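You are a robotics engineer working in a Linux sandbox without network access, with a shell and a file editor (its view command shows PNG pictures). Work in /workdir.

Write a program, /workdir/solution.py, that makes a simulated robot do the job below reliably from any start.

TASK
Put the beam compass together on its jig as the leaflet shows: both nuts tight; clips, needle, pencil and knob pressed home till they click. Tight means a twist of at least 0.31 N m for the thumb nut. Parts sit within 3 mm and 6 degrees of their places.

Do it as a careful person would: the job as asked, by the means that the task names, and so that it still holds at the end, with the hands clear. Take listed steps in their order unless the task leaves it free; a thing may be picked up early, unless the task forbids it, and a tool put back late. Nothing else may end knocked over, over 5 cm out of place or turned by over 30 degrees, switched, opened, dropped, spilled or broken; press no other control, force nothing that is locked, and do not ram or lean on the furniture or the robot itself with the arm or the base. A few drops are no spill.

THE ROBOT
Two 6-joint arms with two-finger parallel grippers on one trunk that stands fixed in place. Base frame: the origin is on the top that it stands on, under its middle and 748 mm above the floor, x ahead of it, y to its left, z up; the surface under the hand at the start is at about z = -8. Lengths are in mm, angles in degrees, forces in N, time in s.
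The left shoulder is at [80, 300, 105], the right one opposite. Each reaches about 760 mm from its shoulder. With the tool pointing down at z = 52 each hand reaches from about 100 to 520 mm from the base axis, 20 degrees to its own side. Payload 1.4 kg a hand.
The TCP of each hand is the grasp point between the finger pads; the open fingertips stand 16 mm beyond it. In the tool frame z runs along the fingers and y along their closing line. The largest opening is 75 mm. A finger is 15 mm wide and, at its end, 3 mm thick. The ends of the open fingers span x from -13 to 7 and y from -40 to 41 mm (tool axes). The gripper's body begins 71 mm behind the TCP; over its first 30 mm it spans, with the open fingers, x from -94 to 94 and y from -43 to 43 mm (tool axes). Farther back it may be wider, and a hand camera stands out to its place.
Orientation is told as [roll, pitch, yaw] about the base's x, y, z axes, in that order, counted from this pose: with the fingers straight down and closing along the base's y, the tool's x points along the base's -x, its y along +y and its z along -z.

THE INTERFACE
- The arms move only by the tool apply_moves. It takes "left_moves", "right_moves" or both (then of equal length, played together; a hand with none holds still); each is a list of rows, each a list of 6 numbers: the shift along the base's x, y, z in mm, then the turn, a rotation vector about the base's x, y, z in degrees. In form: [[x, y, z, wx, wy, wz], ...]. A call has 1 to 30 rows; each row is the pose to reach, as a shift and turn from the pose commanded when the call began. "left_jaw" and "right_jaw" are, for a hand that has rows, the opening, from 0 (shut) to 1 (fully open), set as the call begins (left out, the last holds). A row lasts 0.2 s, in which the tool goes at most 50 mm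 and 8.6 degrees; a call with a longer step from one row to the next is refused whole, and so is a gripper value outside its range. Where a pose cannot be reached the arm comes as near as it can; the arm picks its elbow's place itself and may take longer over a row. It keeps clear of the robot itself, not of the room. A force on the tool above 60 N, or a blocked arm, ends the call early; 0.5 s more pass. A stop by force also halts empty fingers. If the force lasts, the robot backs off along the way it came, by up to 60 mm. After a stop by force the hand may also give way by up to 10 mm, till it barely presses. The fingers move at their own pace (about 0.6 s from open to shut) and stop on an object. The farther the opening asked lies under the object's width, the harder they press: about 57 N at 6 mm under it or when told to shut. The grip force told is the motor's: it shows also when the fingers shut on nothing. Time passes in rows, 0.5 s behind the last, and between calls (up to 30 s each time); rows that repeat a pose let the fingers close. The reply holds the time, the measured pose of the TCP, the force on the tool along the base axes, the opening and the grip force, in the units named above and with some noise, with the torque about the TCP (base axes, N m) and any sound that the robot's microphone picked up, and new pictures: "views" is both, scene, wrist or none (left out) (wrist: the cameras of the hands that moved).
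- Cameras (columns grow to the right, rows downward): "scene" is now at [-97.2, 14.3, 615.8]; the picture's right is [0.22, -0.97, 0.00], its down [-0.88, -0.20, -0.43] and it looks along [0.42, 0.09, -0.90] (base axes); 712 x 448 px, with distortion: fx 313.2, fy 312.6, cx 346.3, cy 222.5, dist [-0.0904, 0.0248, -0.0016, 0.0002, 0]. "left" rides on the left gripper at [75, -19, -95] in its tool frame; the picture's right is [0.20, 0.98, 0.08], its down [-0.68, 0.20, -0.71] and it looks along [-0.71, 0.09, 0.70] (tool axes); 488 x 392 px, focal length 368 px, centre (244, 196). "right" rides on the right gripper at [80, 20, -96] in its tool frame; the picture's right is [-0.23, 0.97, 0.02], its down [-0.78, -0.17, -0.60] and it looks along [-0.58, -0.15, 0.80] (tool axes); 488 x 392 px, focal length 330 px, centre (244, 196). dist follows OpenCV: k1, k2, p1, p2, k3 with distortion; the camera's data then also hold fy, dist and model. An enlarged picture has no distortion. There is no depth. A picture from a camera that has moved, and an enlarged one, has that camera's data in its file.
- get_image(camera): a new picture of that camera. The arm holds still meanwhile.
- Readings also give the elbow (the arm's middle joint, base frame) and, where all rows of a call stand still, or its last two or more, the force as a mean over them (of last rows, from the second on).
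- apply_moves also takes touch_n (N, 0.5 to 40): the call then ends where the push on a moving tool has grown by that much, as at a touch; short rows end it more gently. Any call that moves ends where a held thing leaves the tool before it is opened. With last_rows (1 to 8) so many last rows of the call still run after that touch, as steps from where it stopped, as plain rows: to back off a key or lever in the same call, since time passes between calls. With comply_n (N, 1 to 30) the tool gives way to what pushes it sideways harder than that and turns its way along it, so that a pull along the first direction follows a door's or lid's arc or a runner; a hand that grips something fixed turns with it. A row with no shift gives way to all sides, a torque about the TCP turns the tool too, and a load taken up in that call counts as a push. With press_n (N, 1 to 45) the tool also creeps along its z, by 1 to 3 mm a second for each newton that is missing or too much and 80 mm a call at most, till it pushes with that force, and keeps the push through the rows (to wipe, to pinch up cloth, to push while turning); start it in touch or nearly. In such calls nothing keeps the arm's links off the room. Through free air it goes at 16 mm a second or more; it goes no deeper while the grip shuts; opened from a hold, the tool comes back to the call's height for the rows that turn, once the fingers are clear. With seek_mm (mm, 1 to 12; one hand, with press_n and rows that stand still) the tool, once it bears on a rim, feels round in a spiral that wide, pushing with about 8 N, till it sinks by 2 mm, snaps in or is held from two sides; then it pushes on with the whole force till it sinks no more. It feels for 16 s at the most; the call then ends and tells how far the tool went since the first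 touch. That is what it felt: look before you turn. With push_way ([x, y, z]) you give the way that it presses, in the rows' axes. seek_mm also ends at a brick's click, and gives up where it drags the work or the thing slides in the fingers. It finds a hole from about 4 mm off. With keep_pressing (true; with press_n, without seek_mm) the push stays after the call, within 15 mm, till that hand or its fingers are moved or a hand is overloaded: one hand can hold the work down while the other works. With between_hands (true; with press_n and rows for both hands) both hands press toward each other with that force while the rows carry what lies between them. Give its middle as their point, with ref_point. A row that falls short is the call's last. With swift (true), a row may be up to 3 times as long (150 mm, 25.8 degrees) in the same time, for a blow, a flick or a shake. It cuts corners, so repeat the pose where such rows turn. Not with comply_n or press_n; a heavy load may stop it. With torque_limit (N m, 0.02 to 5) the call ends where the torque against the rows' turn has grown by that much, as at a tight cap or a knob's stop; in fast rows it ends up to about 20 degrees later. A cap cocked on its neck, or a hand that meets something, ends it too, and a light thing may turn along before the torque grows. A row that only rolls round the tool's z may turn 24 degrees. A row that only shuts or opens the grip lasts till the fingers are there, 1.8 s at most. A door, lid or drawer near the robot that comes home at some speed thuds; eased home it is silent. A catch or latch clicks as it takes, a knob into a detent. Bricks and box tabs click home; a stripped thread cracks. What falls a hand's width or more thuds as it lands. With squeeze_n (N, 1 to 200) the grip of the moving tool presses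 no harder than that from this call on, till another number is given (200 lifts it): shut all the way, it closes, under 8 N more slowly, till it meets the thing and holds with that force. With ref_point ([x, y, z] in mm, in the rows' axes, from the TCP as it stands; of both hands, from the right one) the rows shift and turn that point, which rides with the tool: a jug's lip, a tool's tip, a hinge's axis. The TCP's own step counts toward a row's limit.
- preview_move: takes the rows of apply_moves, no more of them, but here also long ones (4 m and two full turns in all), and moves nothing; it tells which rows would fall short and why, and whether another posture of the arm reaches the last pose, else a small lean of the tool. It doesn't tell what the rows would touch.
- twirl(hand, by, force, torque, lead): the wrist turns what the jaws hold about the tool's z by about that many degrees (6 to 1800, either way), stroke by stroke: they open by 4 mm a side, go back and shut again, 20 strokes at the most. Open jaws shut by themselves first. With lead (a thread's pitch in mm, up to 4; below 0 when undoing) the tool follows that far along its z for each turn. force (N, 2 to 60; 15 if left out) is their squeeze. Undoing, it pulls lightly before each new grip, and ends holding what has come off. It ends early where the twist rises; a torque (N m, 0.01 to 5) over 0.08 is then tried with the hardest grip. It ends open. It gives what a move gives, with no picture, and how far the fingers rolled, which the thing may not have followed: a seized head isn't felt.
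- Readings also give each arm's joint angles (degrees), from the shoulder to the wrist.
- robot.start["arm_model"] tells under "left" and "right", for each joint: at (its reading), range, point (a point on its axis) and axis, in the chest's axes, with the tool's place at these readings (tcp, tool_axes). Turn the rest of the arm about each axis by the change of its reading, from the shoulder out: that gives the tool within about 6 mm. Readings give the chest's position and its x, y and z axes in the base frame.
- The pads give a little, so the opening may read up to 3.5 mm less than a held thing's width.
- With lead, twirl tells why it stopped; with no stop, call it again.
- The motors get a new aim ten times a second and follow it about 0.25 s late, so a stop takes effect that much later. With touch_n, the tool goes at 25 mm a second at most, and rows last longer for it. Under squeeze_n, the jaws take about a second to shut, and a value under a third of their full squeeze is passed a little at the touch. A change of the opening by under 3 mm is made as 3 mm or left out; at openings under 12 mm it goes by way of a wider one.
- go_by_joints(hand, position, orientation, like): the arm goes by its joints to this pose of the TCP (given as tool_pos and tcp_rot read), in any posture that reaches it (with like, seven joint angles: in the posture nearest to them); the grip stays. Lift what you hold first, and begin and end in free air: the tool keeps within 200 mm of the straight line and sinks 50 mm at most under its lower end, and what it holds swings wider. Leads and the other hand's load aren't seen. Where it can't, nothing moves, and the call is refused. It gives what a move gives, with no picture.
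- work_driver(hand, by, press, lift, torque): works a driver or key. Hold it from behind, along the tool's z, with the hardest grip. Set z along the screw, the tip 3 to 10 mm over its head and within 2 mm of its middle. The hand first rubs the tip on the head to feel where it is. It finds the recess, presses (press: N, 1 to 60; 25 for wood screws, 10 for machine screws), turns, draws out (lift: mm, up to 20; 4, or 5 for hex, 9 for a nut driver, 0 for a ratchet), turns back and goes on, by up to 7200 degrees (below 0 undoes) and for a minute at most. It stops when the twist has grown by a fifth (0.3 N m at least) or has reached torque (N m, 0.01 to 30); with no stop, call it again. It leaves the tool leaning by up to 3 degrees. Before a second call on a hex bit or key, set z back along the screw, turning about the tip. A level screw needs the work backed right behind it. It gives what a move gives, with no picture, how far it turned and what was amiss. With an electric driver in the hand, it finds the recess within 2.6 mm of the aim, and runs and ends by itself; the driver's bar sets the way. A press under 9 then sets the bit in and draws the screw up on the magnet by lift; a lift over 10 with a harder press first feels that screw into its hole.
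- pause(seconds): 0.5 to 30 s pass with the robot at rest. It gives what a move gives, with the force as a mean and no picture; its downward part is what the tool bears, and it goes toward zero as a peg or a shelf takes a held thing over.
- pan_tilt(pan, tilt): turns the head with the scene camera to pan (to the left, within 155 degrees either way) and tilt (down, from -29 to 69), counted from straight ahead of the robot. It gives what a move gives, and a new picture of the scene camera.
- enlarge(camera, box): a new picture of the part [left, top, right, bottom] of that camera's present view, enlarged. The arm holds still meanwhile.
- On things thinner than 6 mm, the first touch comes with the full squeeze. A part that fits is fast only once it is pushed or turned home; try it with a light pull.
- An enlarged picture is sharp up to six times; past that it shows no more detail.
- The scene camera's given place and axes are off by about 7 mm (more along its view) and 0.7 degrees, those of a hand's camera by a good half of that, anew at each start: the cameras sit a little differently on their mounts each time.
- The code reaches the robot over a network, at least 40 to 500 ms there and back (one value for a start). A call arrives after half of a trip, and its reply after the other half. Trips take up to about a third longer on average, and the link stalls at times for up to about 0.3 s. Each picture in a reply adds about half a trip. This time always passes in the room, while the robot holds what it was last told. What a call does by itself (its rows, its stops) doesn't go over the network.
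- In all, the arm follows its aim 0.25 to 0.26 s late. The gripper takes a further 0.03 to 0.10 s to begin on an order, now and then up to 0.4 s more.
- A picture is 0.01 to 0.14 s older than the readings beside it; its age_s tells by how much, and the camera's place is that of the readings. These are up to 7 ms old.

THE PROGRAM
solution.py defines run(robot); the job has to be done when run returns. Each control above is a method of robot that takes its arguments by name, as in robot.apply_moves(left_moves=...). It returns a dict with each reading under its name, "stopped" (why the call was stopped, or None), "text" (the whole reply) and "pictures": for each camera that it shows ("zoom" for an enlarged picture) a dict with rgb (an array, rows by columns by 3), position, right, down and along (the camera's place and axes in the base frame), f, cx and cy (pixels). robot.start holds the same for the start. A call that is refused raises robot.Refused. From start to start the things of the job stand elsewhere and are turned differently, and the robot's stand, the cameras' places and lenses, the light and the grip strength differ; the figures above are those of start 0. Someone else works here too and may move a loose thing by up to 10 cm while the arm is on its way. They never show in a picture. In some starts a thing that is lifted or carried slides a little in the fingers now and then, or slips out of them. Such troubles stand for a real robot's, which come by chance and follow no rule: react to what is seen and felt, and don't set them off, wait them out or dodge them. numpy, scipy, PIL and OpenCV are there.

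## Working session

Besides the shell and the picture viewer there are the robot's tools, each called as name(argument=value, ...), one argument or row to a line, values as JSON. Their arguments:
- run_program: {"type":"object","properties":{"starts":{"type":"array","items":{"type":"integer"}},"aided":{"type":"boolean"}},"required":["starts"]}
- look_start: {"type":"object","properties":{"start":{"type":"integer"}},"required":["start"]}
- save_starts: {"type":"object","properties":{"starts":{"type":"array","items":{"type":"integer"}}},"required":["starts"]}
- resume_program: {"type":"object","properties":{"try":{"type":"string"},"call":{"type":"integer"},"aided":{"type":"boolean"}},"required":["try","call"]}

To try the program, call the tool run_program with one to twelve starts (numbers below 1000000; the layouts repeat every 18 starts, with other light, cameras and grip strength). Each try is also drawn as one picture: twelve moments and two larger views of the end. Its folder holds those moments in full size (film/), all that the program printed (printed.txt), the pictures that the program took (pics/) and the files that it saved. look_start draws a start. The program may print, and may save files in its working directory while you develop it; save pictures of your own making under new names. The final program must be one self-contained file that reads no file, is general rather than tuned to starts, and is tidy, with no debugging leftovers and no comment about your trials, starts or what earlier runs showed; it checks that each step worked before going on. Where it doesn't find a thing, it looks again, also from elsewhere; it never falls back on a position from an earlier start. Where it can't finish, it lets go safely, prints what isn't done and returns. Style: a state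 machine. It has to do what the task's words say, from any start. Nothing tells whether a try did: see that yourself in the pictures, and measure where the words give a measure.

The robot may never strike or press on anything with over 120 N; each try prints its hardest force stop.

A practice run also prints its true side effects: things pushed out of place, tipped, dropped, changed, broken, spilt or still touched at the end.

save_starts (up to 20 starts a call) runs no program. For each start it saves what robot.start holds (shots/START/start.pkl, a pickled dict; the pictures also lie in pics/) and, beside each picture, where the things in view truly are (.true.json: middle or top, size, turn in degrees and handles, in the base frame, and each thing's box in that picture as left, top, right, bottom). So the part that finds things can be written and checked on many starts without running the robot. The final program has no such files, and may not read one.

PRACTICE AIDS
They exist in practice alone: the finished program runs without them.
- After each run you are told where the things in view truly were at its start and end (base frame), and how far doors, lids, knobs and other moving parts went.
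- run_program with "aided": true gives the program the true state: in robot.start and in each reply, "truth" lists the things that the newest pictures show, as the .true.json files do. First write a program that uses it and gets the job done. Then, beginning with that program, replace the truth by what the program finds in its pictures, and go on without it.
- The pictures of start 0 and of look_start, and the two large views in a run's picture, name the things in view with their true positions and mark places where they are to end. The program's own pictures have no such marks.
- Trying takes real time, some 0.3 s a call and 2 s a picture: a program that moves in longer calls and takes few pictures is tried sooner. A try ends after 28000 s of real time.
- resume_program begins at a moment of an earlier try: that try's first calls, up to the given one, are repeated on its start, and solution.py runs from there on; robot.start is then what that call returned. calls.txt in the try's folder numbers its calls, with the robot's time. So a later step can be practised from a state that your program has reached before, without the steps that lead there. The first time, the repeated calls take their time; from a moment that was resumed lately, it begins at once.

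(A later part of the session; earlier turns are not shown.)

```bash
cd /workdir && cat src/g_arms.py
```

```text
# --------------------------------------------------------------------------- moving

JOINT_SIGNS = {"left": np.array([-1, 1, 1, 1, 1, 1]), "right": np.array([1, 1, 1, 1, -1, -1])}
JOINT_ZEROS = np.array([0, -0.12, 90, 90, 90, 0])
FRICTION_LAG = np.array([0.48, 0.35, 0.35, 0.7, 0.6, 0.65])
LAG_PER_LOAD = np.array([0, 0.122, 0.122, 0.2, 1.05, 0])
SLOWNESS = np.array([0, 0, 0, 0.6, 0.7, 0.7])
SHORT_PULSE_GAIN = np.array([0.3, 0.35, 0.5, 0.3, 0.25, 0.35])
LONG_PULSE_GAIN = np.array([0.8, 1, 1, 0.85, 0.72, 0.8])
STIFFNESS = np.array([1.35, 1.35, 1.35, 0.15, 0.15, 0.15])
PARKED = {"left": np.array([15.0, -15, -20, -12, 0, 0]), "right": np.array([-15.0, -15, -20, -12, 0, 0])}
MOST_ROWS = 30
MOST_WINDUP = 24.5  # degrees; a joint that trails its command by much more counts as blocked


class Trouble(Exception):
    """A step cannot go on as planned."""


class Stopped(Trouble):
    """The robot ended a move early."""


class Missing(Trouble):
    """A thing is not where it was believed to be."""

    def __init__(self, thing):
        super().__init__(thing)
        self.thing = thing

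    def __str__(self):
        return f"the {self.thing.name} is not where it should be"


class Unreachable(Missing):
    """A thing cannot be moved on from where it is believed to be."""

    def __str__(self):
        return f"no hand can bring the {self.thing.name} to its place"


class Link:
    """The robot's controls and its latest readings."""

    def __init__(self, robot):
        self.robot, self.reading, self.clicked = robot, robot.start, False

    def call(self, name, **arguments):
        try:
            reply = getattr(self.robot, name)(**arguments)
        except self.robot.Refused as refusal:
            raise Trouble(f"{name} was refused: {refusal}") from refusal
        if "left_tool_pos" in reply:
            self.reading = reply
        self.clicked |= bool(re.search("heard.*(snap|click)", reply["text"]))
        return reply

    def tool(self, hand):
        roll, pitch, yaw = self.reading[f"{hand}_tcp_rot"]
        axes = rotation(Z * yaw) @ rotation(Y * pitch) @ rotation(X * roll) @ FINGERS_DOWN
        return frame(self.reading[f"{hand}_tool_pos"], axes)

    def joints(self, hand):
        """The joint readings, made finer by the reading of the tool's place."""
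        joints = (np.delete(self.reading[f"{hand}_joint angles"], 2) - JOINT_ZEROS) * JOINT_SIGNS[hand]
        frames = link_frames(hand, joints)
        slopes, miss = joint_slopes(frames, frames[6, :3, 3])[:3], (self.tool(hand) - frames[6])[:3, 3]
        return joints + slopes.T @ np.linalg.solve(slopes @ slopes.T + 9 * np.eye(3), miss)

    def opening(self, hand):
        return self.reading[f"{hand}_opening"]

    def force(self, hand):
        return np.array(self.reading[f"{hand}_wrist_force"])

    def moment(self, hand):
        return np.array(self.reading[f"{hand}_moment"])


def finger_probes():
    """Balls (x, y, z, radius) over the finger on the side of +y, with the jaws shut."""
    sections = np.array([(*xs, *ys, z) for xs, ys, z in FINGER_SECTIONS])
    balls = []
    for z in (15.8, 13, 9, 4, -2, -9, -17, -26, -36, -47, -59, -70):
        x0, x1, y0, y1 = (np.interp(z, sections[:, 4], column) for column in sections.T[:4])
        xs = np.linspace(x0, x1, 2 + int((x1 - x0) / (6 - z / 10)))
        balls += [(x, y, z, (16 - z) / 20) for x in xs for y in (y0, y1)]
    return np.array(balls)


class Room:
    """Tells how far an arm and its load keep from everything else."""

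    FINGER = finger_probes()
    GRIPPER = [(x, y, -88, 22) for x in (-79, -53, -27, -1) for y in (-28, 0, 28)] + [(-44, 0, -130, 42)]
    GRIPPER += [(-89, y, z, 10) for y in (-39, 0, 39) for z in (-75, -95, -115)]

    def __init__(self, belief, eyes, jig):
        self.belief, self.eyes, self.jig = belief, eyes, jig
        self.fixtures = [(MAST, frame(), 1)] + [(PEDESTAL, frame(foot), 1) for foot in ARM_FOOT.values()]

    def table(self):
        return self.belief.pose(self.jig) if self.jig.located else frame()

    def obstacles(self, hand, ignored=(), with_arm=True):
        things = [(shape, self.belief.pose(thing), self.belief.size(thing))
                  for thing in self.belief.located() if (hand is None or thing.carrier != hand) and thing not in ignored
                  for shape in (thing.kind.shape, thing.kind.fittings) if shape]
        other_arm = [(shape, pose, 1) for other in HANDS if other != hand for shape, pose in self.eyes.body(other)]
        return things + self.fixtures + (other_arm if with_arm else [])

    def hand_probes(self, hand, opening):
        camera = carry(self.eyes.mount[hand], -14 * Z)
        bracket = [(*(camera * (share, share, 1)), radius) for share, radius in ((0.3, 20), (0.6, 22), (1, 30))]
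        finger = self.FINGER + np.multiply.outer(opening, [(0, 0.5, 0, 0)])
        body = np.zeros(finger.shape[:-2] + (1, 1)) + (self.GRIPPER + bracket)
        return np.concatenate([finger, finger * (1, -1, 1, 1), body], axis=-2)

    def load_probes(self, thing, pose):
        points = carry(pose, thinned(thing.kind.shape.points, 120) * self.belief.scale)
        return np.c_[points, np.zeros(len(points))]

    def distances(self, points, obstacles, reach):
        """Distance of each point from the table and the obstacles; exact up to its reach."""
        nearest, reach = carry(inverse(self.table()), points)[:, 2], np.float32(reach)
        low, high = points.min(axis=0), points.max(axis=0)
        for shape, pose, size in obstacles:
            middle = carry(pose, shape.middle * size)
            if length(middle - np.clip(middle, low, high)) < shape.radius * size + reach.max():
                local = np.float32(carry(inverse(pose), points) / size)
                outside = np.maximum.reduce([*(np.abs(local - shape.middle) - (shape.high - shape.low) / 2).T])
                near = np.flatnonzero(outside * size < reach)
                for solid in shape.solids if len(near) else ():
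                    nearest[near] = np.minimum(nearest[near], solid.distance(local[near]) * size)
        return nearest

    def gaps(self, hand, joints, probes, obstacles, widest):
        """The narrowest gap at each row of joint angles; exact up to the widest that matters."""
        frames, points, radii = self.belief.frames(hand, np.atleast_2d(joints)), [], []
        for link, balls in {6: probes, **ARM_PROBES}.items():
            points.append(balls[..., :3] @ frames[:, link, :3, :3].transpose(0, 2, 1) + frames[:, link, None, :3, 3])
            radii.append(np.broadcast_to(balls[..., 3], points[-1].shape[:2]))
        points, radii = np.hstack(points).reshape(-1, 3), np.hstack(radii).ravel()
        return (self.distances(points, obstacles, radii + widest) - radii).reshape(len(frames), -1).min(axis=1)

    def sight(self, hand, joints, points, obstacles):
        """How far, up to 15 mm, the camera's line of sight to a point keeps clear at each row of joint angles."""
        cameras = (self.belief.frames(hand, np.atleast_2d(joints))[:, 6] @ self.eyes.mount[hand])[:, :3, 3]
        lines = np.linspace(points, cameras, 24)[5:]
        return np.minimum(self.distances(lines.reshape(-1, 3), obstacles, 15).reshape(len(lines), -1).min(axis=0), 15)


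class Arm:
    """Moves one arm to true poses, leading each joint by the lag that its friction causes."""

    def __init__(self, hand, link, belief, room):
        self.hand, self.link, self.belief, self.room = hand, link, belief, room
        self.told, self.ways = link.tool(hand), np.zeros(6)
        self.lags = {way: FRICTION_LAG.copy() for way in (-1, 1)}
        belief.read_joints(hand, link.joints(hand))

    @property
    def joints(self):
        return self.belief.links[self.hand]

    @property
    def motors(self):
        return self.belief.joints[self.hand]

    @property
    def pose(self):
        return self.belief.pose(self.hand)

    @property
    def opening(self):
        return self.link.opening(self.hand)

    def held(self):
        return [thing for thing in self.belief.located() if thing.carrier == self.hand]

    def call(self, name, **arguments):
        reply = self.link.call(name, **arguments)
        self.belief.read_joints(self.hand, self.link.joints(self.hand))
        return reply

    def relax(self):
        """Tells the arm to stay where it is, which ends every push and makes its commanded pose known."""
        reading, told = self.link.reading, self.link.tool(self.hand)
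        try:
            self.call("go_by_joints", hand=self.hand, position=reading[f"{self.hand}_tool_pos"],
                      orientation=reading[f"{self.hand}_tcp_rot"], like=reading[f"{self.hand}_joint angles"])
        except Trouble:
            if length(self.link.force(self.hand)) > 12:
                return
        self.told = told

    def rows(self, poses):
        """Poses as rows that count from the commanded pose, their turns running on beyond half a circle."""
        rows = [np.zeros(6)]
        for pose in poses:
            row = step_between(self.told, pose)
            beyond = row - np.r_[0, 0, 0, 360 * unit(row[3:])]
            rows.append(min(row, beyond, key=lambda each: length(each - rows[-1])))
        return {f"{self.hand}_moves": np.array(rows[1:]).tolist()}

    def play(self, commands, opening=None, **options):
        """Commands these joint angles, one row each."""
        if opening is not None:
            options[f"{self.hand}_jaw"] = float(np.clip(opening / WIDEST_OPENING, 0, 1))
        poses = tool_pose(self.hand, np.clip(commands, *JOINT_RANGE.T))
        for part in np.array_split(poses, math.ceil(len(poses) / MOST_ROWS)):
            steps = [step_between(*pair) for pair in zip([self.told, *part], part)]
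            swift = any(length(step[:3]) > 48 or length(step[3:]) > 8.2 for step in steps)
            reply = self.call("apply_moves", **self.rows(part), swift=swift, **options)
            self.told = part[-1]
            if reply["stopped"] or "short" in reply["text"]:
                self.relax()
                raise Stopped(f"the {self.hand} arm did not get there: {reply['stopped'] or 'out of reach'}")
        return reply

    def reaches(self, *tools):
        """Whether the robot itself finds up to three tool poses clear of its body and its other arm."""
        goals = np.clip(self.belief.joints_to_reach(self.hand, np.array(tools))[0], *JOINT_RANGE.T)
        poses = tool_pose(self.hand, np.vstack([np.linspace(self.motors, self.raised(goals[0], 80), 7), goals]))
        return not re.search(r"short: row [\d, ]*(8|9|10)", self.link.call("preview_move", **self.rows(poses))["text"])

    def lead(self, motors, share=1):
        """How far a command runs ahead of the motors to make up for this share of their friction, which grows with load."""
        loaded = LAG_PER_LOAD * joint_loads(self.hand, motors)
        return share * self.ways * (np.where(self.ways > 0, self.lags[1], self.lags[-1]) + np.abs(loaded)) - 0.28 * loaded

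    def resting(self, steps=0):
        """A command that leaves the motors at rest so far from where they are, at the end of their slack."""
        return self.motors + steps + self.lead(self.motors, 0.3)

    def set_jaw(self, opening, **options):
        self.play([self.resting()] * 3, opening, **options)

    def follow(self, waypoints, pace, opening=None, free=True, **options):
        """Goes through these joint angles at a pace in mm per row."""
        corners = np.vstack([self.joints, waypoints])
        fine = np.vstack([np.linspace(a, b, 9)[1:] for a, b in zip(corners, corners[1:])])
        fine = np.vstack([corners[:1], fine])
        poses = tool_pose(self.hand, fine)
        shifts, turns = np.linalg.norm([step_between(*pair).reshape(2, 3) for pair in zip(poses, poses[1:])], axis=2).T
        spans = np.maximum(shifts, 4.8 * np.maximum(turns, np.abs(np.diff(fine, axis=0)).max(axis=1)))
        way = np.r_[0, np.cumsum(spans + 1e-6)]
        shares = np.linspace(0, 1, math.ceil(1.2 * way[-1] / pace) + 1)[1:]
        shares -= 0.2 * np.sin(2 * np.pi * shares) / (2 * np.pi)
        path = np.array([np.interp(shares * way[-1], way, column) for column in fine.T]).T
        commands, reached, idle, dwell = [], self.joints, np.full(6, np.inf), 4 if pace > 12 else 2
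        for joints in [*path, *[path[-1]] * (dwell + 1)]:
            step = np.where(np.abs(joints - reached) > np.where(idle, 0.15, 0.03), joints - reached, 0)
            self.ways, reached, idle = np.where(step, np.sign(step), self.ways), reached + step, np.where(step, 0, idle + 1)
            motors = np.where(idle < np.inf, reached + self.ways * BACKLASH, self.motors)
            commands.append(motors + self.lead(motors, np.where(idle > dwell, 0.3, 1)) + np.clip(SLOWNESS * step, -1, 1))
        self.play(commands, opening, **options)
        if free:
            self.learn(0.6 * (idle <= dwell + 2) * (reached - self.joints) * self.ways)

    def slide(self, goal, pace=5, **options):
        """Moves the tool along a straight line."""
        count = 1 + int(length(step_between(self.pose, goal)) / 12)
        poses = np.array([blend(self.pose, goal, k / count) for k in range(1, count + 1)])
        joints = np.clip(self.belief.joints_to_reach(self.hand, poses)[0], *(JOINT_RANGE + (1, -1)).T)
        self.follow(joints, pace, **options)

    def circle(self, goal, radius):
        """Leads the command once round a pose, which pulls a caught tool gently to all sides."""
        poses = np.array([*(moved(goal, shift) for shift in circle(radius, 0, sides=10)), goal])
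        self.play(self.belief.joints_to_reach(self.hand, poses)[0])

    def raised(self, joints, height):
        """Joint angles with the wrist higher and nearer to the shoulder, the tool turned as little as may be."""
        pose = tool_pose(self.hand, joints)
        outward = (link_frames(self.hand, joints)[3, :3, 3] - ARM_FOOT[self.hand]) * (1, 1, 0)
        inward = np.clip((length(outward) - 280) / 200, 0, 1) * max(height - 50, 0)
        return np.clip(joints_for(self.hand, moved(pose, Z * height - unit(outward) * inward))[0],
                       *(JOINT_RANGE + (3, -3)).T)

    def gaps(self, joints, opening):
        """The narrowest gap, up to 30 mm, that the arm and its load have at each row of joint angles."""
        probes = [self.room.hand_probes(self.hand, max(self.opening, opening or 0))]
        probes = np.vstack(probes + [self.room.load_probes(thing, thing.pose) for thing in self.held()])
        return self.room.gaps(self.hand, joints, probes, self.room.obstacles(self.hand), 30)

    def travel(self, goal, opening=None):
        """Goes to joint angles through free air, rising as far as is needed."""
        ends, routes = self.gaps([self.joints, goal], opening), []
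        for height in (0, 40, 80, 130, 190, 260):
            corners = [self.joints, *(self.raised(end, height) for end in (self.joints, goal) if height), goal]
            path = np.vstack([np.linspace(a, b, 3 + int(np.abs(b - a).max() / 3)) for a, b in zip(corners, corners[1:])])
            places = tool_pose(self.hand, path)[:, :3, 3]
            wanted = [gap - 1 + 0.3 * np.linalg.norm((places - end) * (1, 1, 0.1), axis=1)
                      for gap, end in zip(ends, places[[0, -1]])]
            gaps = self.gaps(path, opening)
            routes.append((max((np.minimum(np.minimum(*wanted), 25) - gaps).max(), 0), height, gaps.min(), corners[1:]))
            if routes[-1][0] == 0:
                break
        _, _, narrowest, corners = min(routes)
        if narrowest < min(ends[0] - 2, max(ends[1] - 2, -2), 4):
            raise Trouble(f"the {self.hand} arm has no free way")
        self.follow(corners, 33, opening)

    def nudge(self, steps):
        """Turns the joints by small steps, with pulses just beyond their friction."""
        before, moving, short = self.motors, steps != 0, np.abs(steps) < 0.3
        self.ways = np.where(moving, np.sign(steps), self.ways)
        gain, rest = np.where(short, SHORT_PULSE_GAIN, LONG_PULSE_GAIN), self.resting(steps)
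        extra = np.minimum(np.abs(steps) * (1 / gain - 1), np.where(short, 1.2, 0.2))
        pulse = np.where(moving, before + steps + self.lead(before) + self.ways * extra, rest)
        self.play([pulse] + [np.where(short, rest, pulse)] * (0 if short.all() else 3) + [rest])
        self.learn(moving * (before + steps - self.motors) * self.ways * np.where(short, 1.2, 0.7))

    def learn(self, shortfall):
        for way, lags in self.lags.items():
            lags += (self.ways == way) * np.clip(shortfall, -0.5, 0.5)
            np.clip(lags, FRICTION_LAG - 0.4, FRICTION_LAG + 0.9, out=lags)

    def correct(self, miss, point, tolerance):
        """Takes away a small shift and turn of a point on the tool, sparing the joints that cannot step so finely."""
        slopes = joint_slopes(self.belief.frames(self.hand, self.joints), point)
        slopes, miss, choices = np.linalg.solve(tolerance, slopes), np.linalg.solve(tolerance, miss), []
        scatter = np.sum(slopes ** 2, axis=0) * np.array([0.12, 0.12, 0.14, 0.05, 0.05, 0.08]) ** 2
        for used in list(itertools.product((0, 1), repeat=6))[1:]:
            steps = np.linalg.solve((slopes * used).T @ (slopes * used) + 0.02 * np.eye(6), (slopes * used).T @ miss)
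            choices.append((np.sum((slopes @ steps - miss) ** 2) + scatter @ used, steps))
        steps = min(choices, key=lambda each: each[0])[1]
        if np.abs(steps).max() > 2.5:
            self.follow([self.joints + steps], 4)
        else:
            self.nudge(0.85 * steps)

    def lowering(self, point):
        """How a point on the tool moves, for each mm that it sinks, when the shoulder alone lowers it."""
        slopes = joint_slopes(self.belief.frames(self.hand, self.joints), point)[:, 1]
        return slopes / -slopes[2]

    def dip(self, point, depth, pace=2):
        """Lowers or lifts a point with the shoulder alone, so that the other joints keep their aim."""
        self.follow([self.joints + np.eye(6)[1] * length(self.lowering(point)[3:]) * depth], pace, free=depth < 0)

    def windup(self, joints):
        """How far beyond its place each joint is told to go, per newton with which the fingertips push each way."""
        frames = self.belief.frames(self.hand, joints)
        return np.degrees(joint_slopes(frames, carry(frames[6], 10 * Z))[:3]) / 1000 / STIFFNESS

    def wound(self, joints, force):
        """The command that pushes with a force, which is slanted where the wrist cannot be wound up so far."""
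        windup = self.windup(joints)
        wrist = force @ windup[:, 3:5]
        slant = np.linalg.lstsq(windup[:2, 3:5].T, np.clip(wrist, -MOST_WINDUP, MOST_WINDUP) - wrist, rcond=0.1)[0]
        return joints + np.clip((force + np.r_[np.clip(slant, -15, 15), 0]) @ windup, -MOST_WINDUP, MOST_WINDUP)

    def can_push(self, tool, standoff, force):
        """Whether the robot lets the tool come to a pose and push down there with this force."""
        wound, back = self.wound(self.belief.joints_to_reach(self.hand, tool)[0], -force * Z), tool @ frame(-Z * standoff)
        return self.reaches(moved(back, 45 * Z), back, self.belief.frames(self.hand, wound)[6])

    def push(self, joints, force):
        """Winds the joints up, or back, until the tool pushes with this force."""
        start, goal = joints_for(self.hand, self.told)[0], self.wound(joints, force)
        ramp = np.linspace(start, goal, 2 + int(np.abs(goal - start).max() / 2.5))
        self.play([*ramp[1:], goal, goal])
```

```bash
cd /workdir && cat src/h_planner.py src/i_assembly.py
```

```text
# --------------------------------------------------------------------------- choosing a grasp

PITCHES = np.arange(-180, 180, 7.5)
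SKEWS = list(itertools.product((0, -18, 18), (0, -17, 17, -33, 33), (0, 3.5)))
RELEASE_TILTS = (0, -8, 8, -15, 15)
STOPOVER_SPOTS = {"jig": [(0, -44), (-120, -44), (120, -44)], "beam board": [(-15, -40), (-15, 30), (-15, 100)],
                  "head board": [(0, -55), (0, 55)]}
STOPOVER_COST = 6
KEPT_OFF_THE_FEET = (((-38, 0, -80), 137), ((80, 0, -120), 85))
PRESSING_SAG = 6
STRETCHED_ELBOW = -35
UNSURVEYED = Shape([box((150, 400), 300, (0, 60), "paper")], spacing=100)


@dataclass
class Move:
    """A hand takes a thing, with its tool at a pose that counts from the thing, and brings it to the target.

    There it does what the ending names, after which the thing has the pose of the place."""
    hand: str
    tool: np.ndarray
    width: float
    opening: float
    standoff: float
    cost: float
    target: np.ndarray = None
    place: np.ndarray = None
    ending: str = "insert"


@dataclass
class Options:
    """Tool poses, by variant and grip, for taking or giving a thing at one place, with the costs for each hand."""
    tools: np.ndarray
    costs: np.ndarray
    leeway: np.ndarray
    spares: tuple = (20, 13, 8)
    neighbours: list = None
    openings: dict = field(default_factory=dict)

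    def __post_init__(self):
        self.least = self.costs.min(axis=1)

    def charge(self, index, costs):
        self.costs[index] = costs
        self.least = self.costs.min(axis=1)


@lru_cache
def grips_of(kind, scale):
    """Tool poses in the thing's frame, with the width between the fingers and the way back that clears the thing."""
    tools, widths, standoffs = [], [], []
    for (point, axis, width, reach), side, pitch in itertools.product(kind.grips, (-1, 1), PITCHES):
        along = rotation(axis * pitch) @ (-Z if abs(axis[2]) < 0.5 else Y)
        position = np.array(point) * scale + along * (reach * scale - FINGERTIP - 2.5 * abs(math.sin(pitch * math.pi / 90)))
        tool = frame(position, np.c_[np.cross(side * axis, along), side * axis, along])
        inside = carry(inverse(tool), thinned(kind.shape.points, 200) * scale)
        standoff = FINGERTIP - inside[np.abs(inside[:, 0]) < 25, 2].min()
        if standoff < 55:
            tools, widths, standoffs = tools + [tool], widths + [width * scale], standoffs + [standoff + 6]
    return np.array(tools), np.array(widths), np.array(standoffs)


def cheapest_route(taking, giving, toll):
    """The cost of up to three moves, and (role, hand, place, grip) of both ends of each; role 0 takes, 1 gives.

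    Costs go by hand, place and grip. Place 0 is the start for taking and the goal for giving."""
    onward, levels = np.r_[0, np.full(giving.shape[1] - 1, np.inf)], []
    for _ in range(3):
        holding = giving + onward[:, None]
        lying = taking + holding.min(axis=1, keepdims=True)
        onward, levels = np.r_[0, lying.min(axis=(0, 2))[1:] + toll], [(lying, holding), *levels]
    total, place, route = lying[:, 0].min(), 0, []
    for lying, holding in levels:
        side, grip = np.unravel_index(lying[:, place].argmin(), lying[:, place].shape)
        route.append((0, side, place, grip))
        place = holding[side, :, grip].argmin()
        route.append((1, side, place, grip))
        if place == 0:
            break
    return total, route


class Planner:
    """Finds grasps on one thing that bring it to a goal, if need be by way of stopovers or of the other hand."""

    def __init__(self, room, thing, lift=0, shunned=()):
        self.room, self.belief, self.thing, self.lift, self.shunned = room, room.belief, thing, lift, shunned
        self.pose, self.twins = self.belief.pose(thing), twins_of(thing.kind, self.belief.scale)
        self.grips, self.widths, self.standoffs = grips_of(thing.kind, round(self.belief.scale, 2))
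        self.present = np.zeros(len(self.grips), bool)
        self.obstacles = room.obstacles(None, [thing], with_arm=False)
        self.supports = [each for each in self.belief.located() if each.name in STOPOVER_SPOTS]
        for board in self.supports[1:]:
            middle = self.belief.pose(board)[:3, 3]
            beyond = frame(middle, Z * math.copysign(90, middle[1] - room.table()[1, 3]))
            if UNSURVEYED.clearance(carry(inverse(beyond), room.eyes.corners(thing))).min() > 35:
                self.obstacles.append((UNSURVEYED, beyond, 1))

    def add_present_grip(self):
        grip = inverse(self.thing.pose)
        like = np.abs(self.twins[:, None] @ self.grips - grip)[..., :3].sum(axis=(2, 3)).min(axis=0).argmin()
        self.grips, self.present = np.vstack([self.grips, [grip]]), np.r_[self.present, True]
        self.widths, self.standoffs = (np.r_[each, each[like]] for each in (self.widths, self.standoffs))

    def strain(self, hand, tools, grips):
        """A cost of each tool pose, endless unless the arm also reaches it lifted and drawn back."""
        poses = np.array([tools] * 3)
        poses[1, :, 2, 3] += self.lift
        poses[2, :, :3, 3] -= tools[:, :3, 2] * self.standoffs[grips, None]
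        joints, margins = self.belief.joints_to_reach(hand, poses)
        margin = (margins - np.maximum(STRETCHED_ELBOW - joints[..., 2], 0) / 6).min(axis=0)
        lean = np.degrees(np.arccos(np.clip(-tools[:, 2, 2], -1, 1)))
        cost = np.minimum(lean / 25, 2) * lean / 25 + (np.maximum(14 - margin, 0) / 7) ** 2
        cost += (joints[0, :, 5] / 100) ** 2 + (joints[0, :, 4] / 45) ** 4
        cost += ((self.grips[grips] @ (0, 0, FINGERTIP, 1))[:, 0] / 25) ** 2 + 2 * self.grips[grips, 2, 1] ** 2
        cost += 12 * np.maximum(tools[:, 2] @ self.room.eyes.mount[hand][:, 2] + 0.35, 0)
        for foot, (point, radius) in itertools.product(ARM_FOOT.values(), KEPT_OFF_THE_FEET):
            room = np.linalg.norm((tools[:, :3] @ (*point, 1) - foot)[:, :2], axis=1) - radius
            cost += np.where(room > 0, (np.maximum(24 - room, 0) / 7) ** 2, np.inf)
        for failed_hand, failed in self.shunned:
            cost += (failed_hand == hand) * 8 * np.exp(-np.sum((joints[0] - failed) ** 2, axis=1) / 25 ** 2)
        return np.where(margin > 3 * ~self.present[grips], cost, np.inf)

    def options(self, poses, extras=0, skews=SKEWS[:1], leeway=0.1, **limits):
        """The options where the thing has one of these poses. A skewed grip is turned and drawn back at the tips."""
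        skewed = np.array([frame(Z * (13 - back), (lean, 0, roll)) @ frame(-Z * 13) for lean, roll, back in skews])
        tools = (poses[:, None] @ self.grips @ skewed[:, None, None]).reshape(-1, len(self.grips), 4, 4)
        extras = (np.abs(skews) @ (0.15, 0.1, 0.5))[:, None] + extras + np.zeros(len(poses))
        upright = -tools[..., 2, 2] > np.where(tools[..., 2, 3] < 50, 0.55, -0.15)
        costs, (variants, grips) = np.full((2, *upright.shape), np.inf), np.nonzero(upright)
        for cost, hand in zip(costs, HANDS):
            cost[upright] = self.strain(hand, tools[upright], grips) + extras.flat[variants]
        return Options(tools, costs, np.maximum(leeway, 3.5 * self.present), **limits)

    def weigh_crowding(self, options, side):
        """Adds the nearness of other things to one hand's costs, with the best opening for each option.

        A wide leeway holds only for the end of the way in."""
        hand, costs = HANDS[side], options.costs[side]
        index = np.nonzero(costs < 25)
        joints, widths = self.belief.joints_to_reach(hand, options.tools[index])[0], self.widths[index[1]]
        leeway, best, openings = options.leeway[index[1]], np.full(len(joints), np.inf), np.zeros(len(joints))

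        def gaps_with(spare, hopeful, back=0):
            gaps = np.full(len(joints), -100.0)
            for some in (hopeful[k:k + 200] for k in range(0, len(hopeful), 200)):
                probes = self.room.hand_probes(hand, widths[some] + spare) - (0, 0, back, 0)
                gaps[some] = self.room.gaps(hand, joints[some], probes, self.obstacles, 5)
            return gaps

        gaps = shut = gaps_with(0, np.arange(len(joints)))
        for spare in options.spares[::-1]:
            gaps = np.minimum(gaps_with(spare, np.flatnonzero(0.5 - gaps < leeway)), shut)
            cost = np.minimum((np.maximum(5 - gaps, 0) / 2.5) ** 2, 4) + (options.spares[0] - spare) / 10
            cost += np.where(0.5 - gaps < leeway, 8 * np.maximum(0.5 - gaps, 0) / leeway, np.inf)
            deep = np.flatnonzero((gaps < -1.5) & (cost < best))
            cost[deep[gaps_with(spare, deep, 15)[deep] < -1.5]] = np.inf
            best, openings = np.minimum(cost, best), np.where(cost < best, widths + spare, openings)
        if len(joints):
            best += 5 * (self.room.sight(hand, joints, options.tools[index][:, :3] @ (0, 0, 12, 1), self.obstacles) < 0)
        if options.neighbours and len(joints):
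            gaps = self.room.gaps(hand, joints, self.room.hand_probes(hand, openings), options.neighbours, 28)
            best += (np.maximum(28 - gaps, 0) / 14) ** 3
        crowding, options.openings[side] = np.full(costs.shape, np.inf), np.zeros(costs.shape)
        crowding[index], options.openings[side][index] = best, openings
        options.charge(side, costs + crowding)

    def move(self, options, side, grip, *rest):
        variant = options.costs[side, :, grip].argmin()
        return Move(HANDS[side], inverse(self.pose) @ options.tools[variant, grip], self.widths[grip],
                    options.openings[side][variant, grip], self.standoffs[grip], *rest)

    def free_spots(self):
        """Poses in which the thing can stand on the jig's base or on a board, and whether that is the dark base."""
        kind, scale = self.thing.kind, self.belief.scale
        for support, turn in itertools.product(self.supports, kind.stands):
            top, place = support.kind.shape.solids[0].corners[:, 2].max(), self.belief.pose(support)
            for spot, yaw in itertools.product(STOPOVER_SPOTS[support.name], range(0, dict(kind.rests)[turn], 30)):
                pose = kind.resting(turn, yaw, np.r_[spot, top] * scale, scale)
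                points = carry(pose, thinned(kind.shape.points, 100) * scale)
                if self.room.distances(carry(place, points + 9 * Z), self.obstacles, 9).min() > 8:
                    yield place @ pose, support.kind is JIG

    def stopovers(self):
        """(pose, ending, options to take, options to give). A stubby thing rights itself when let go at a tilt."""
        kind, corners = self.thing.kind, self.thing.kind.shape.corners * self.belief.scale
        for pose, dark in self.free_spots():
            giving = taking = self.options(pose @ self.twins, dark * kind.stubby)
            if kind.stubby and pose[2, 2] > 0.9:
                poses = np.vstack([pose @ self.twins @ frame(turn=Y * tilt) for tilt in RELEASE_TILTS])
                poses[:, 2, 3] -= (corners @ poses[:, 2, :3].T).min(axis=0)
                giving = self.options(poses, np.repeat(np.abs(RELEASE_TILTS) / 8, len(self.twins)), spares=(11,))
            yield pose, "set_down", taking, giving

    def handovers(self):
        """Stopovers in the air, where the hands lean away from each other. Only the beam has room for both."""
        for ahead, yaw, roll in itertools.product((300, 360) * (self.thing.kind is BEAM), (-20, 0, 20), (-45, 45)):
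            pose = frame((ahead, 0, 190), Z * yaw) @ frame(turn=X * roll)
            giving, taking = self.options(pose @ self.twins), self.options(pose @ self.twins)
            for options, side in ((giving, int(roll < 0)), (taking, int(roll > 0))):
                options.charge(1 - side, np.inf)
                options.charge((side, options.tools[..., 1, 2] * (2 * side - 1) < 0.5), np.inf)
            yield pose, "hand_over", taking, giving

    def search(self, places, toll, reachable):
        """The first move of the cheapest route, or None. Crowding is weighed only where a route leads."""
        poses, endings, *roles = zip(*places)
        while True:
            total, route = cheapest_route(*(np.stack([each.least for each in role], axis=1) for role in roles), toll)
            if total == np.inf:
                return None
            ends = [(roles[role][place], side, grip) for role, side, place, grip in route]
            unweighed = [(options, side) for options, side, _ in ends if side not in options.openings]
            if unweighed:
                self.weigh_crowding(*unweighed[0])
                continue
            for options, side, grip in ends[int(self.present[ends[0][2]]):2]:
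                variant = options.costs[side, :, grip].argmin()
                if not reachable(HANDS[side], options.tools[variant, grip]):
                    options.charge((side, variant, grip), np.inf)
                    break
            else:
                move, place = self.move(*ends[0], total), route[1][2]
                move.target = options.tools[variant, grip] @ inverse(move.tool)
                move.place, move.ending = poses[place], endings[place]
                return move

    def first_move(self, goal, screwed, leeway, stops, reachable, giver=None):
        """How to begin bringing the thing to its goal, or None.

        The leeway allows for doubt about where it lies. A giver holds the thing out for the other hand."""
        holder = self.thing.carrier if self.thing.carrier in HANDS and not giver else None
        if holder:
            self.add_present_grip()

        def start(skews):
            options = self.options(self.pose @ self.twins, 0, skews, leeway=leeway)
            if holder:
                options.charge(..., np.inf)
                options.charge((HANDS.index(holder), 0, -1), 0)
                options.openings = dict.fromkeys((0, 1), np.zeros(options.costs.shape[1:]))
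            if giver:
                options.charge(HANDS.index(giver), np.inf)
                options.neighbours = [(shape, pose, 1) for shape, pose in self.room.eyes.body(giver)]
            return options

        end = self.options(goal @ self.twins, spares=(9,))
        if screwed:
            end.charge((..., np.abs(end.tools[..., 2, 0] + 0.19) > np.where(self.present, 0.33, 0.2)), np.inf)
            end.charge(..., end.costs + 10 * np.isinf(end.costs).mean(axis=1, keepdims=True) - 6)
        toll = STOPOVER_COST * (1 + stops)
        move = self.search([(goal, "insert", start(SKEWS[:1]), end)], toll, reachable)
        if move is None or move.cost > toll + 3:
            first = goal, "insert", start(SKEWS if self.thing.kind.stubby and not holder else SKEWS[:1]), end
            move = self.search([first, *self.stopovers(), *self.handovers()], toll, reachable)
        return move

    def pushing_grips(self, hand, neighbours=(), spares=(20, 13)):
        """Clearly different grips on the seated thing, the best for pushing down first, well off the neighbours."""
        self.pose = moved(self.belief.pose(self.thing), -Z * PRESSING_SAG)
        options, side = self.options(self.pose @ self.twins, spares=spares, neighbours=neighbours), HANDS.index(hand)
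        frames = link_frames(hand, self.belief.joints_to_reach(hand, options.tools)[0])
        levers = np.cross(joint_axes(frames), frames[..., 6:, :3, 3] - frames[..., :6, :3, 3])[..., 3:5, 2]
        options.charge(side, options.costs[side] + np.sum((levers / 85) ** 4, axis=-1))
        self.weigh_crowding(options, side)
        moves = []
        while len(moves) < 6 and options.least[side].min() < np.inf:
            moves.append(self.move(options, side, options.least[side].argmin(), options.least[side].min()))
            alike = np.sum(options.tools[..., :3, :3] * (self.pose @ moves[-1].tool)[:3, :3], axis=(2, 3)) > 2.88
            options.charge((side, alike), np.inf)
        if not moves:
            raise Trouble(f"the {hand} hand finds no grip on the {self.thing.name}")
        return moves


# --------------------------------------------------------------------------- the assembly

@dataclass
class Step:
    """A part goes down onto its seat on the base.

    depth: how far above the seat it first may touch. entry: how far it then sinks without force.
    play: the misses along x and y, and about x, y and z, that still let it enter.
    """
    part: str
    base: str
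    seat: tuple
    depth: float
    entry: float
    play: tuple
    fastening: str = "place"

    @property
    def presser(self):
        return HANDS[self.base == "pencil head" or self.seat[0] > 0]

    @property
    def rest(self):
        return self.depth - self.entry

    @property
    def lift(self):
        return max(self.depth + 9, 17)


HEADS = ("needle head", "pencil head")
STEPS = [
    Step("needle head", "jig", (-75, 0, 56.2), 7, 7, (0.3, 0.3, 2, 2, 0.8)),
    Step("pencil head", "jig", (75, 0, 56.2), 7, 7, (0.3, 0.3, 2, 2, 0.8)),
    Step("beam", "jig", (0, 0, 77.7), 33.5, 33.5, (1.5, 0.2, 2, 0.8, 0.12)),
    Step("pad 1", "needle head", (0, 0, 37.5), 17.5, 17.5, (0.5, 0.22, 2, 2, 1)),
    Step("pad 2", "pencil head", (0, 0, 37.5), 17.5, 17.5, (0.5, 0.22, 2, 2, 1)),
    Step("nut 1", "needle head", (0, 0, 45.5), 9.5, 2, (0.5, 0.5, 2, 2, 90), "screw"),
    Step("nut 2", "pencil head", (0, 0, 45.5), 9.5, 2, (0.5, 0.5, 2, 2, 90), "screw"),
    Step("clip 1", "beam", (-112, 0, 1.55), 10.2, 8, (0.35, 0.4, 2, 2, 1.2), "press"),
    Step("clip 2", "beam", (112, 0, 1.55), 10.2, 8, (0.35, 0.4, 2, 2, 1.2), "press"),
    Step("needle", "needle head", (0, -30.1, -31.3), 52.8, 50, (0.8, 0.8, 1.5, 1.5, 90), "press"),
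    Step("pencil", "pencil head", (0, -30.1, -31.3), 52.8, 50, (0.8, 0.8, 1.5, 1.5, 90), "press"),
    Step("knob", "needle", (0, 0, 96.7), 11.9, 9, (0.5, 0.5, 2, 2, 90), "press"),
]


class Assembly:
    """Knows where each part belongs, and looks how far it is from there."""

    def __init__(self, things, belief, eyes):
        self.things, self.belief, self.eyes, self.jig = things, belief, eyes, things["jig"]

    def seat(self, step):
        """Where the step's part belongs, by where its base is now."""
        belief, base, jig = self.belief, self.things[step.base], self.belief.pose(self.jig)
        mouth = nearest_twin(base.kind, belief.pose(base), jig, belief.scale)
        mouth = mouth @ frame((step.seat + Z * step.depth) * belief.scale)
        pose = moved(mouth, turn=turn_onto(mouth[:3, 2], jig[:3, 2])) @ frame(-Z * step.depth * belief.scale)
        if step.part == "beam":
            first, second = (carry(inverse(pose) @ belief.pose(self.things[name]), 50 * Z * belief.scale)
                             for name in HEADS)
            pose = pose @ frame(Y * (first + second) / 2, turn_onto(X, (second - first) * (1, 1, 0)))
        return pose

    def offset(self, step):
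        """Shift and turn of the step's part from its seat, in the seat's axes."""
        part, seat = self.things[step.part], self.seat(step)
        pose = nearest_twin(part.kind, self.belief.pose(part), seat, self.belief.scale)
        return step_between(frame(), inverse(seat) @ pose)

    def height(self, step):
        return self.offset(step)[2]

    def entered(self, step):
        offset = self.offset(step)
        return length(offset[:2]) < 3.5 and -5 < offset[2] < step.depth * self.belief.scale and length(offset[3:]) < 12

    def seated(self, step, slack=1):
        offset = self.offset(step) / slack
        return length(offset[:3]) < 2.5 and length(offset[3:]) < 5.5

    def tipped(self):
        """Looks whether the compass has tipped forward onto its points, which takes the nuts along."""
        shifts = []
        for step in (each for each in STEPS if each.fastening == "screw"):
            self.expect(step)
            self.belief.loosen(self.things[step.part], spread((0, 5, 1), (6, 0, 0)))
            self.watch(step, "scene")
            shifts.append(self.offset(step) @ (0, -1, 0, 1, 0, 0))
            self.expect(step)
        return np.mean(shifts) > 4.5

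    def nose(self, step):
        """The middle of the part's underside."""
        return carry(self.seat(step), self.offset(step)[:3])

    def tool_for(self, step, height):
        """The tool pose that holds the step's part so high above its seat."""
        part, seat = self.things[step.part], self.seat(step) @ frame(Z * height)
        pose = nearest_twin(part.kind, self.belief.pose(part), seat, self.belief.scale)
        return seat @ inverse(pose) @ self.belief.pose(part.carrier)

    def expect(self, step, height=0):
        """Supposes that the part sits so high above its seat."""
        part, pose = self.things[step.part], self.seat(step) @ frame(Z * height)
        doubt = spread((0.5, 0.5, 1), min(2, 60 / part.kind.shape.radius))
        self.belief.put(part, inverse(self.belief.pose(self.jig)) @ pose, doubt, self.jig)

    def unsettle(self):
        """Allows for what a touch does to the jig and the parts that sit loosely on it."""
        self.belief.loosen(self.jig, spread((0.2, 0.2, 0), (0, 0, 0.07)))
        for thing in self.belief.located():
            if thing.carrier is self.jig:
                self.belief.stir(thing, (0.25, 0.25, 0.05), min(0.7, 25 / thing.kind.shape.radius))

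    def watch(self, step, *cameras):
        """Looks at the step's part together with what it goes onto. Tells of the part what Eyes.observe does."""
        part = self.things[step.part]
        points = np.vstack([self.eyes.corners(part), carry(self.seat(step), circle(20, step.depth - 15))])
        names = dict.fromkeys(["jig", *(HEADS if step.part == "beam" else ()), step.base, step.part])
        things = [self.things[name] for name in names]
        verdicts = [self.eyes.look(camera, things, points, 12)[-1] for camera in cameras]
        return max((verdict for verdict in verdicts if verdict is not None), default=None)
```

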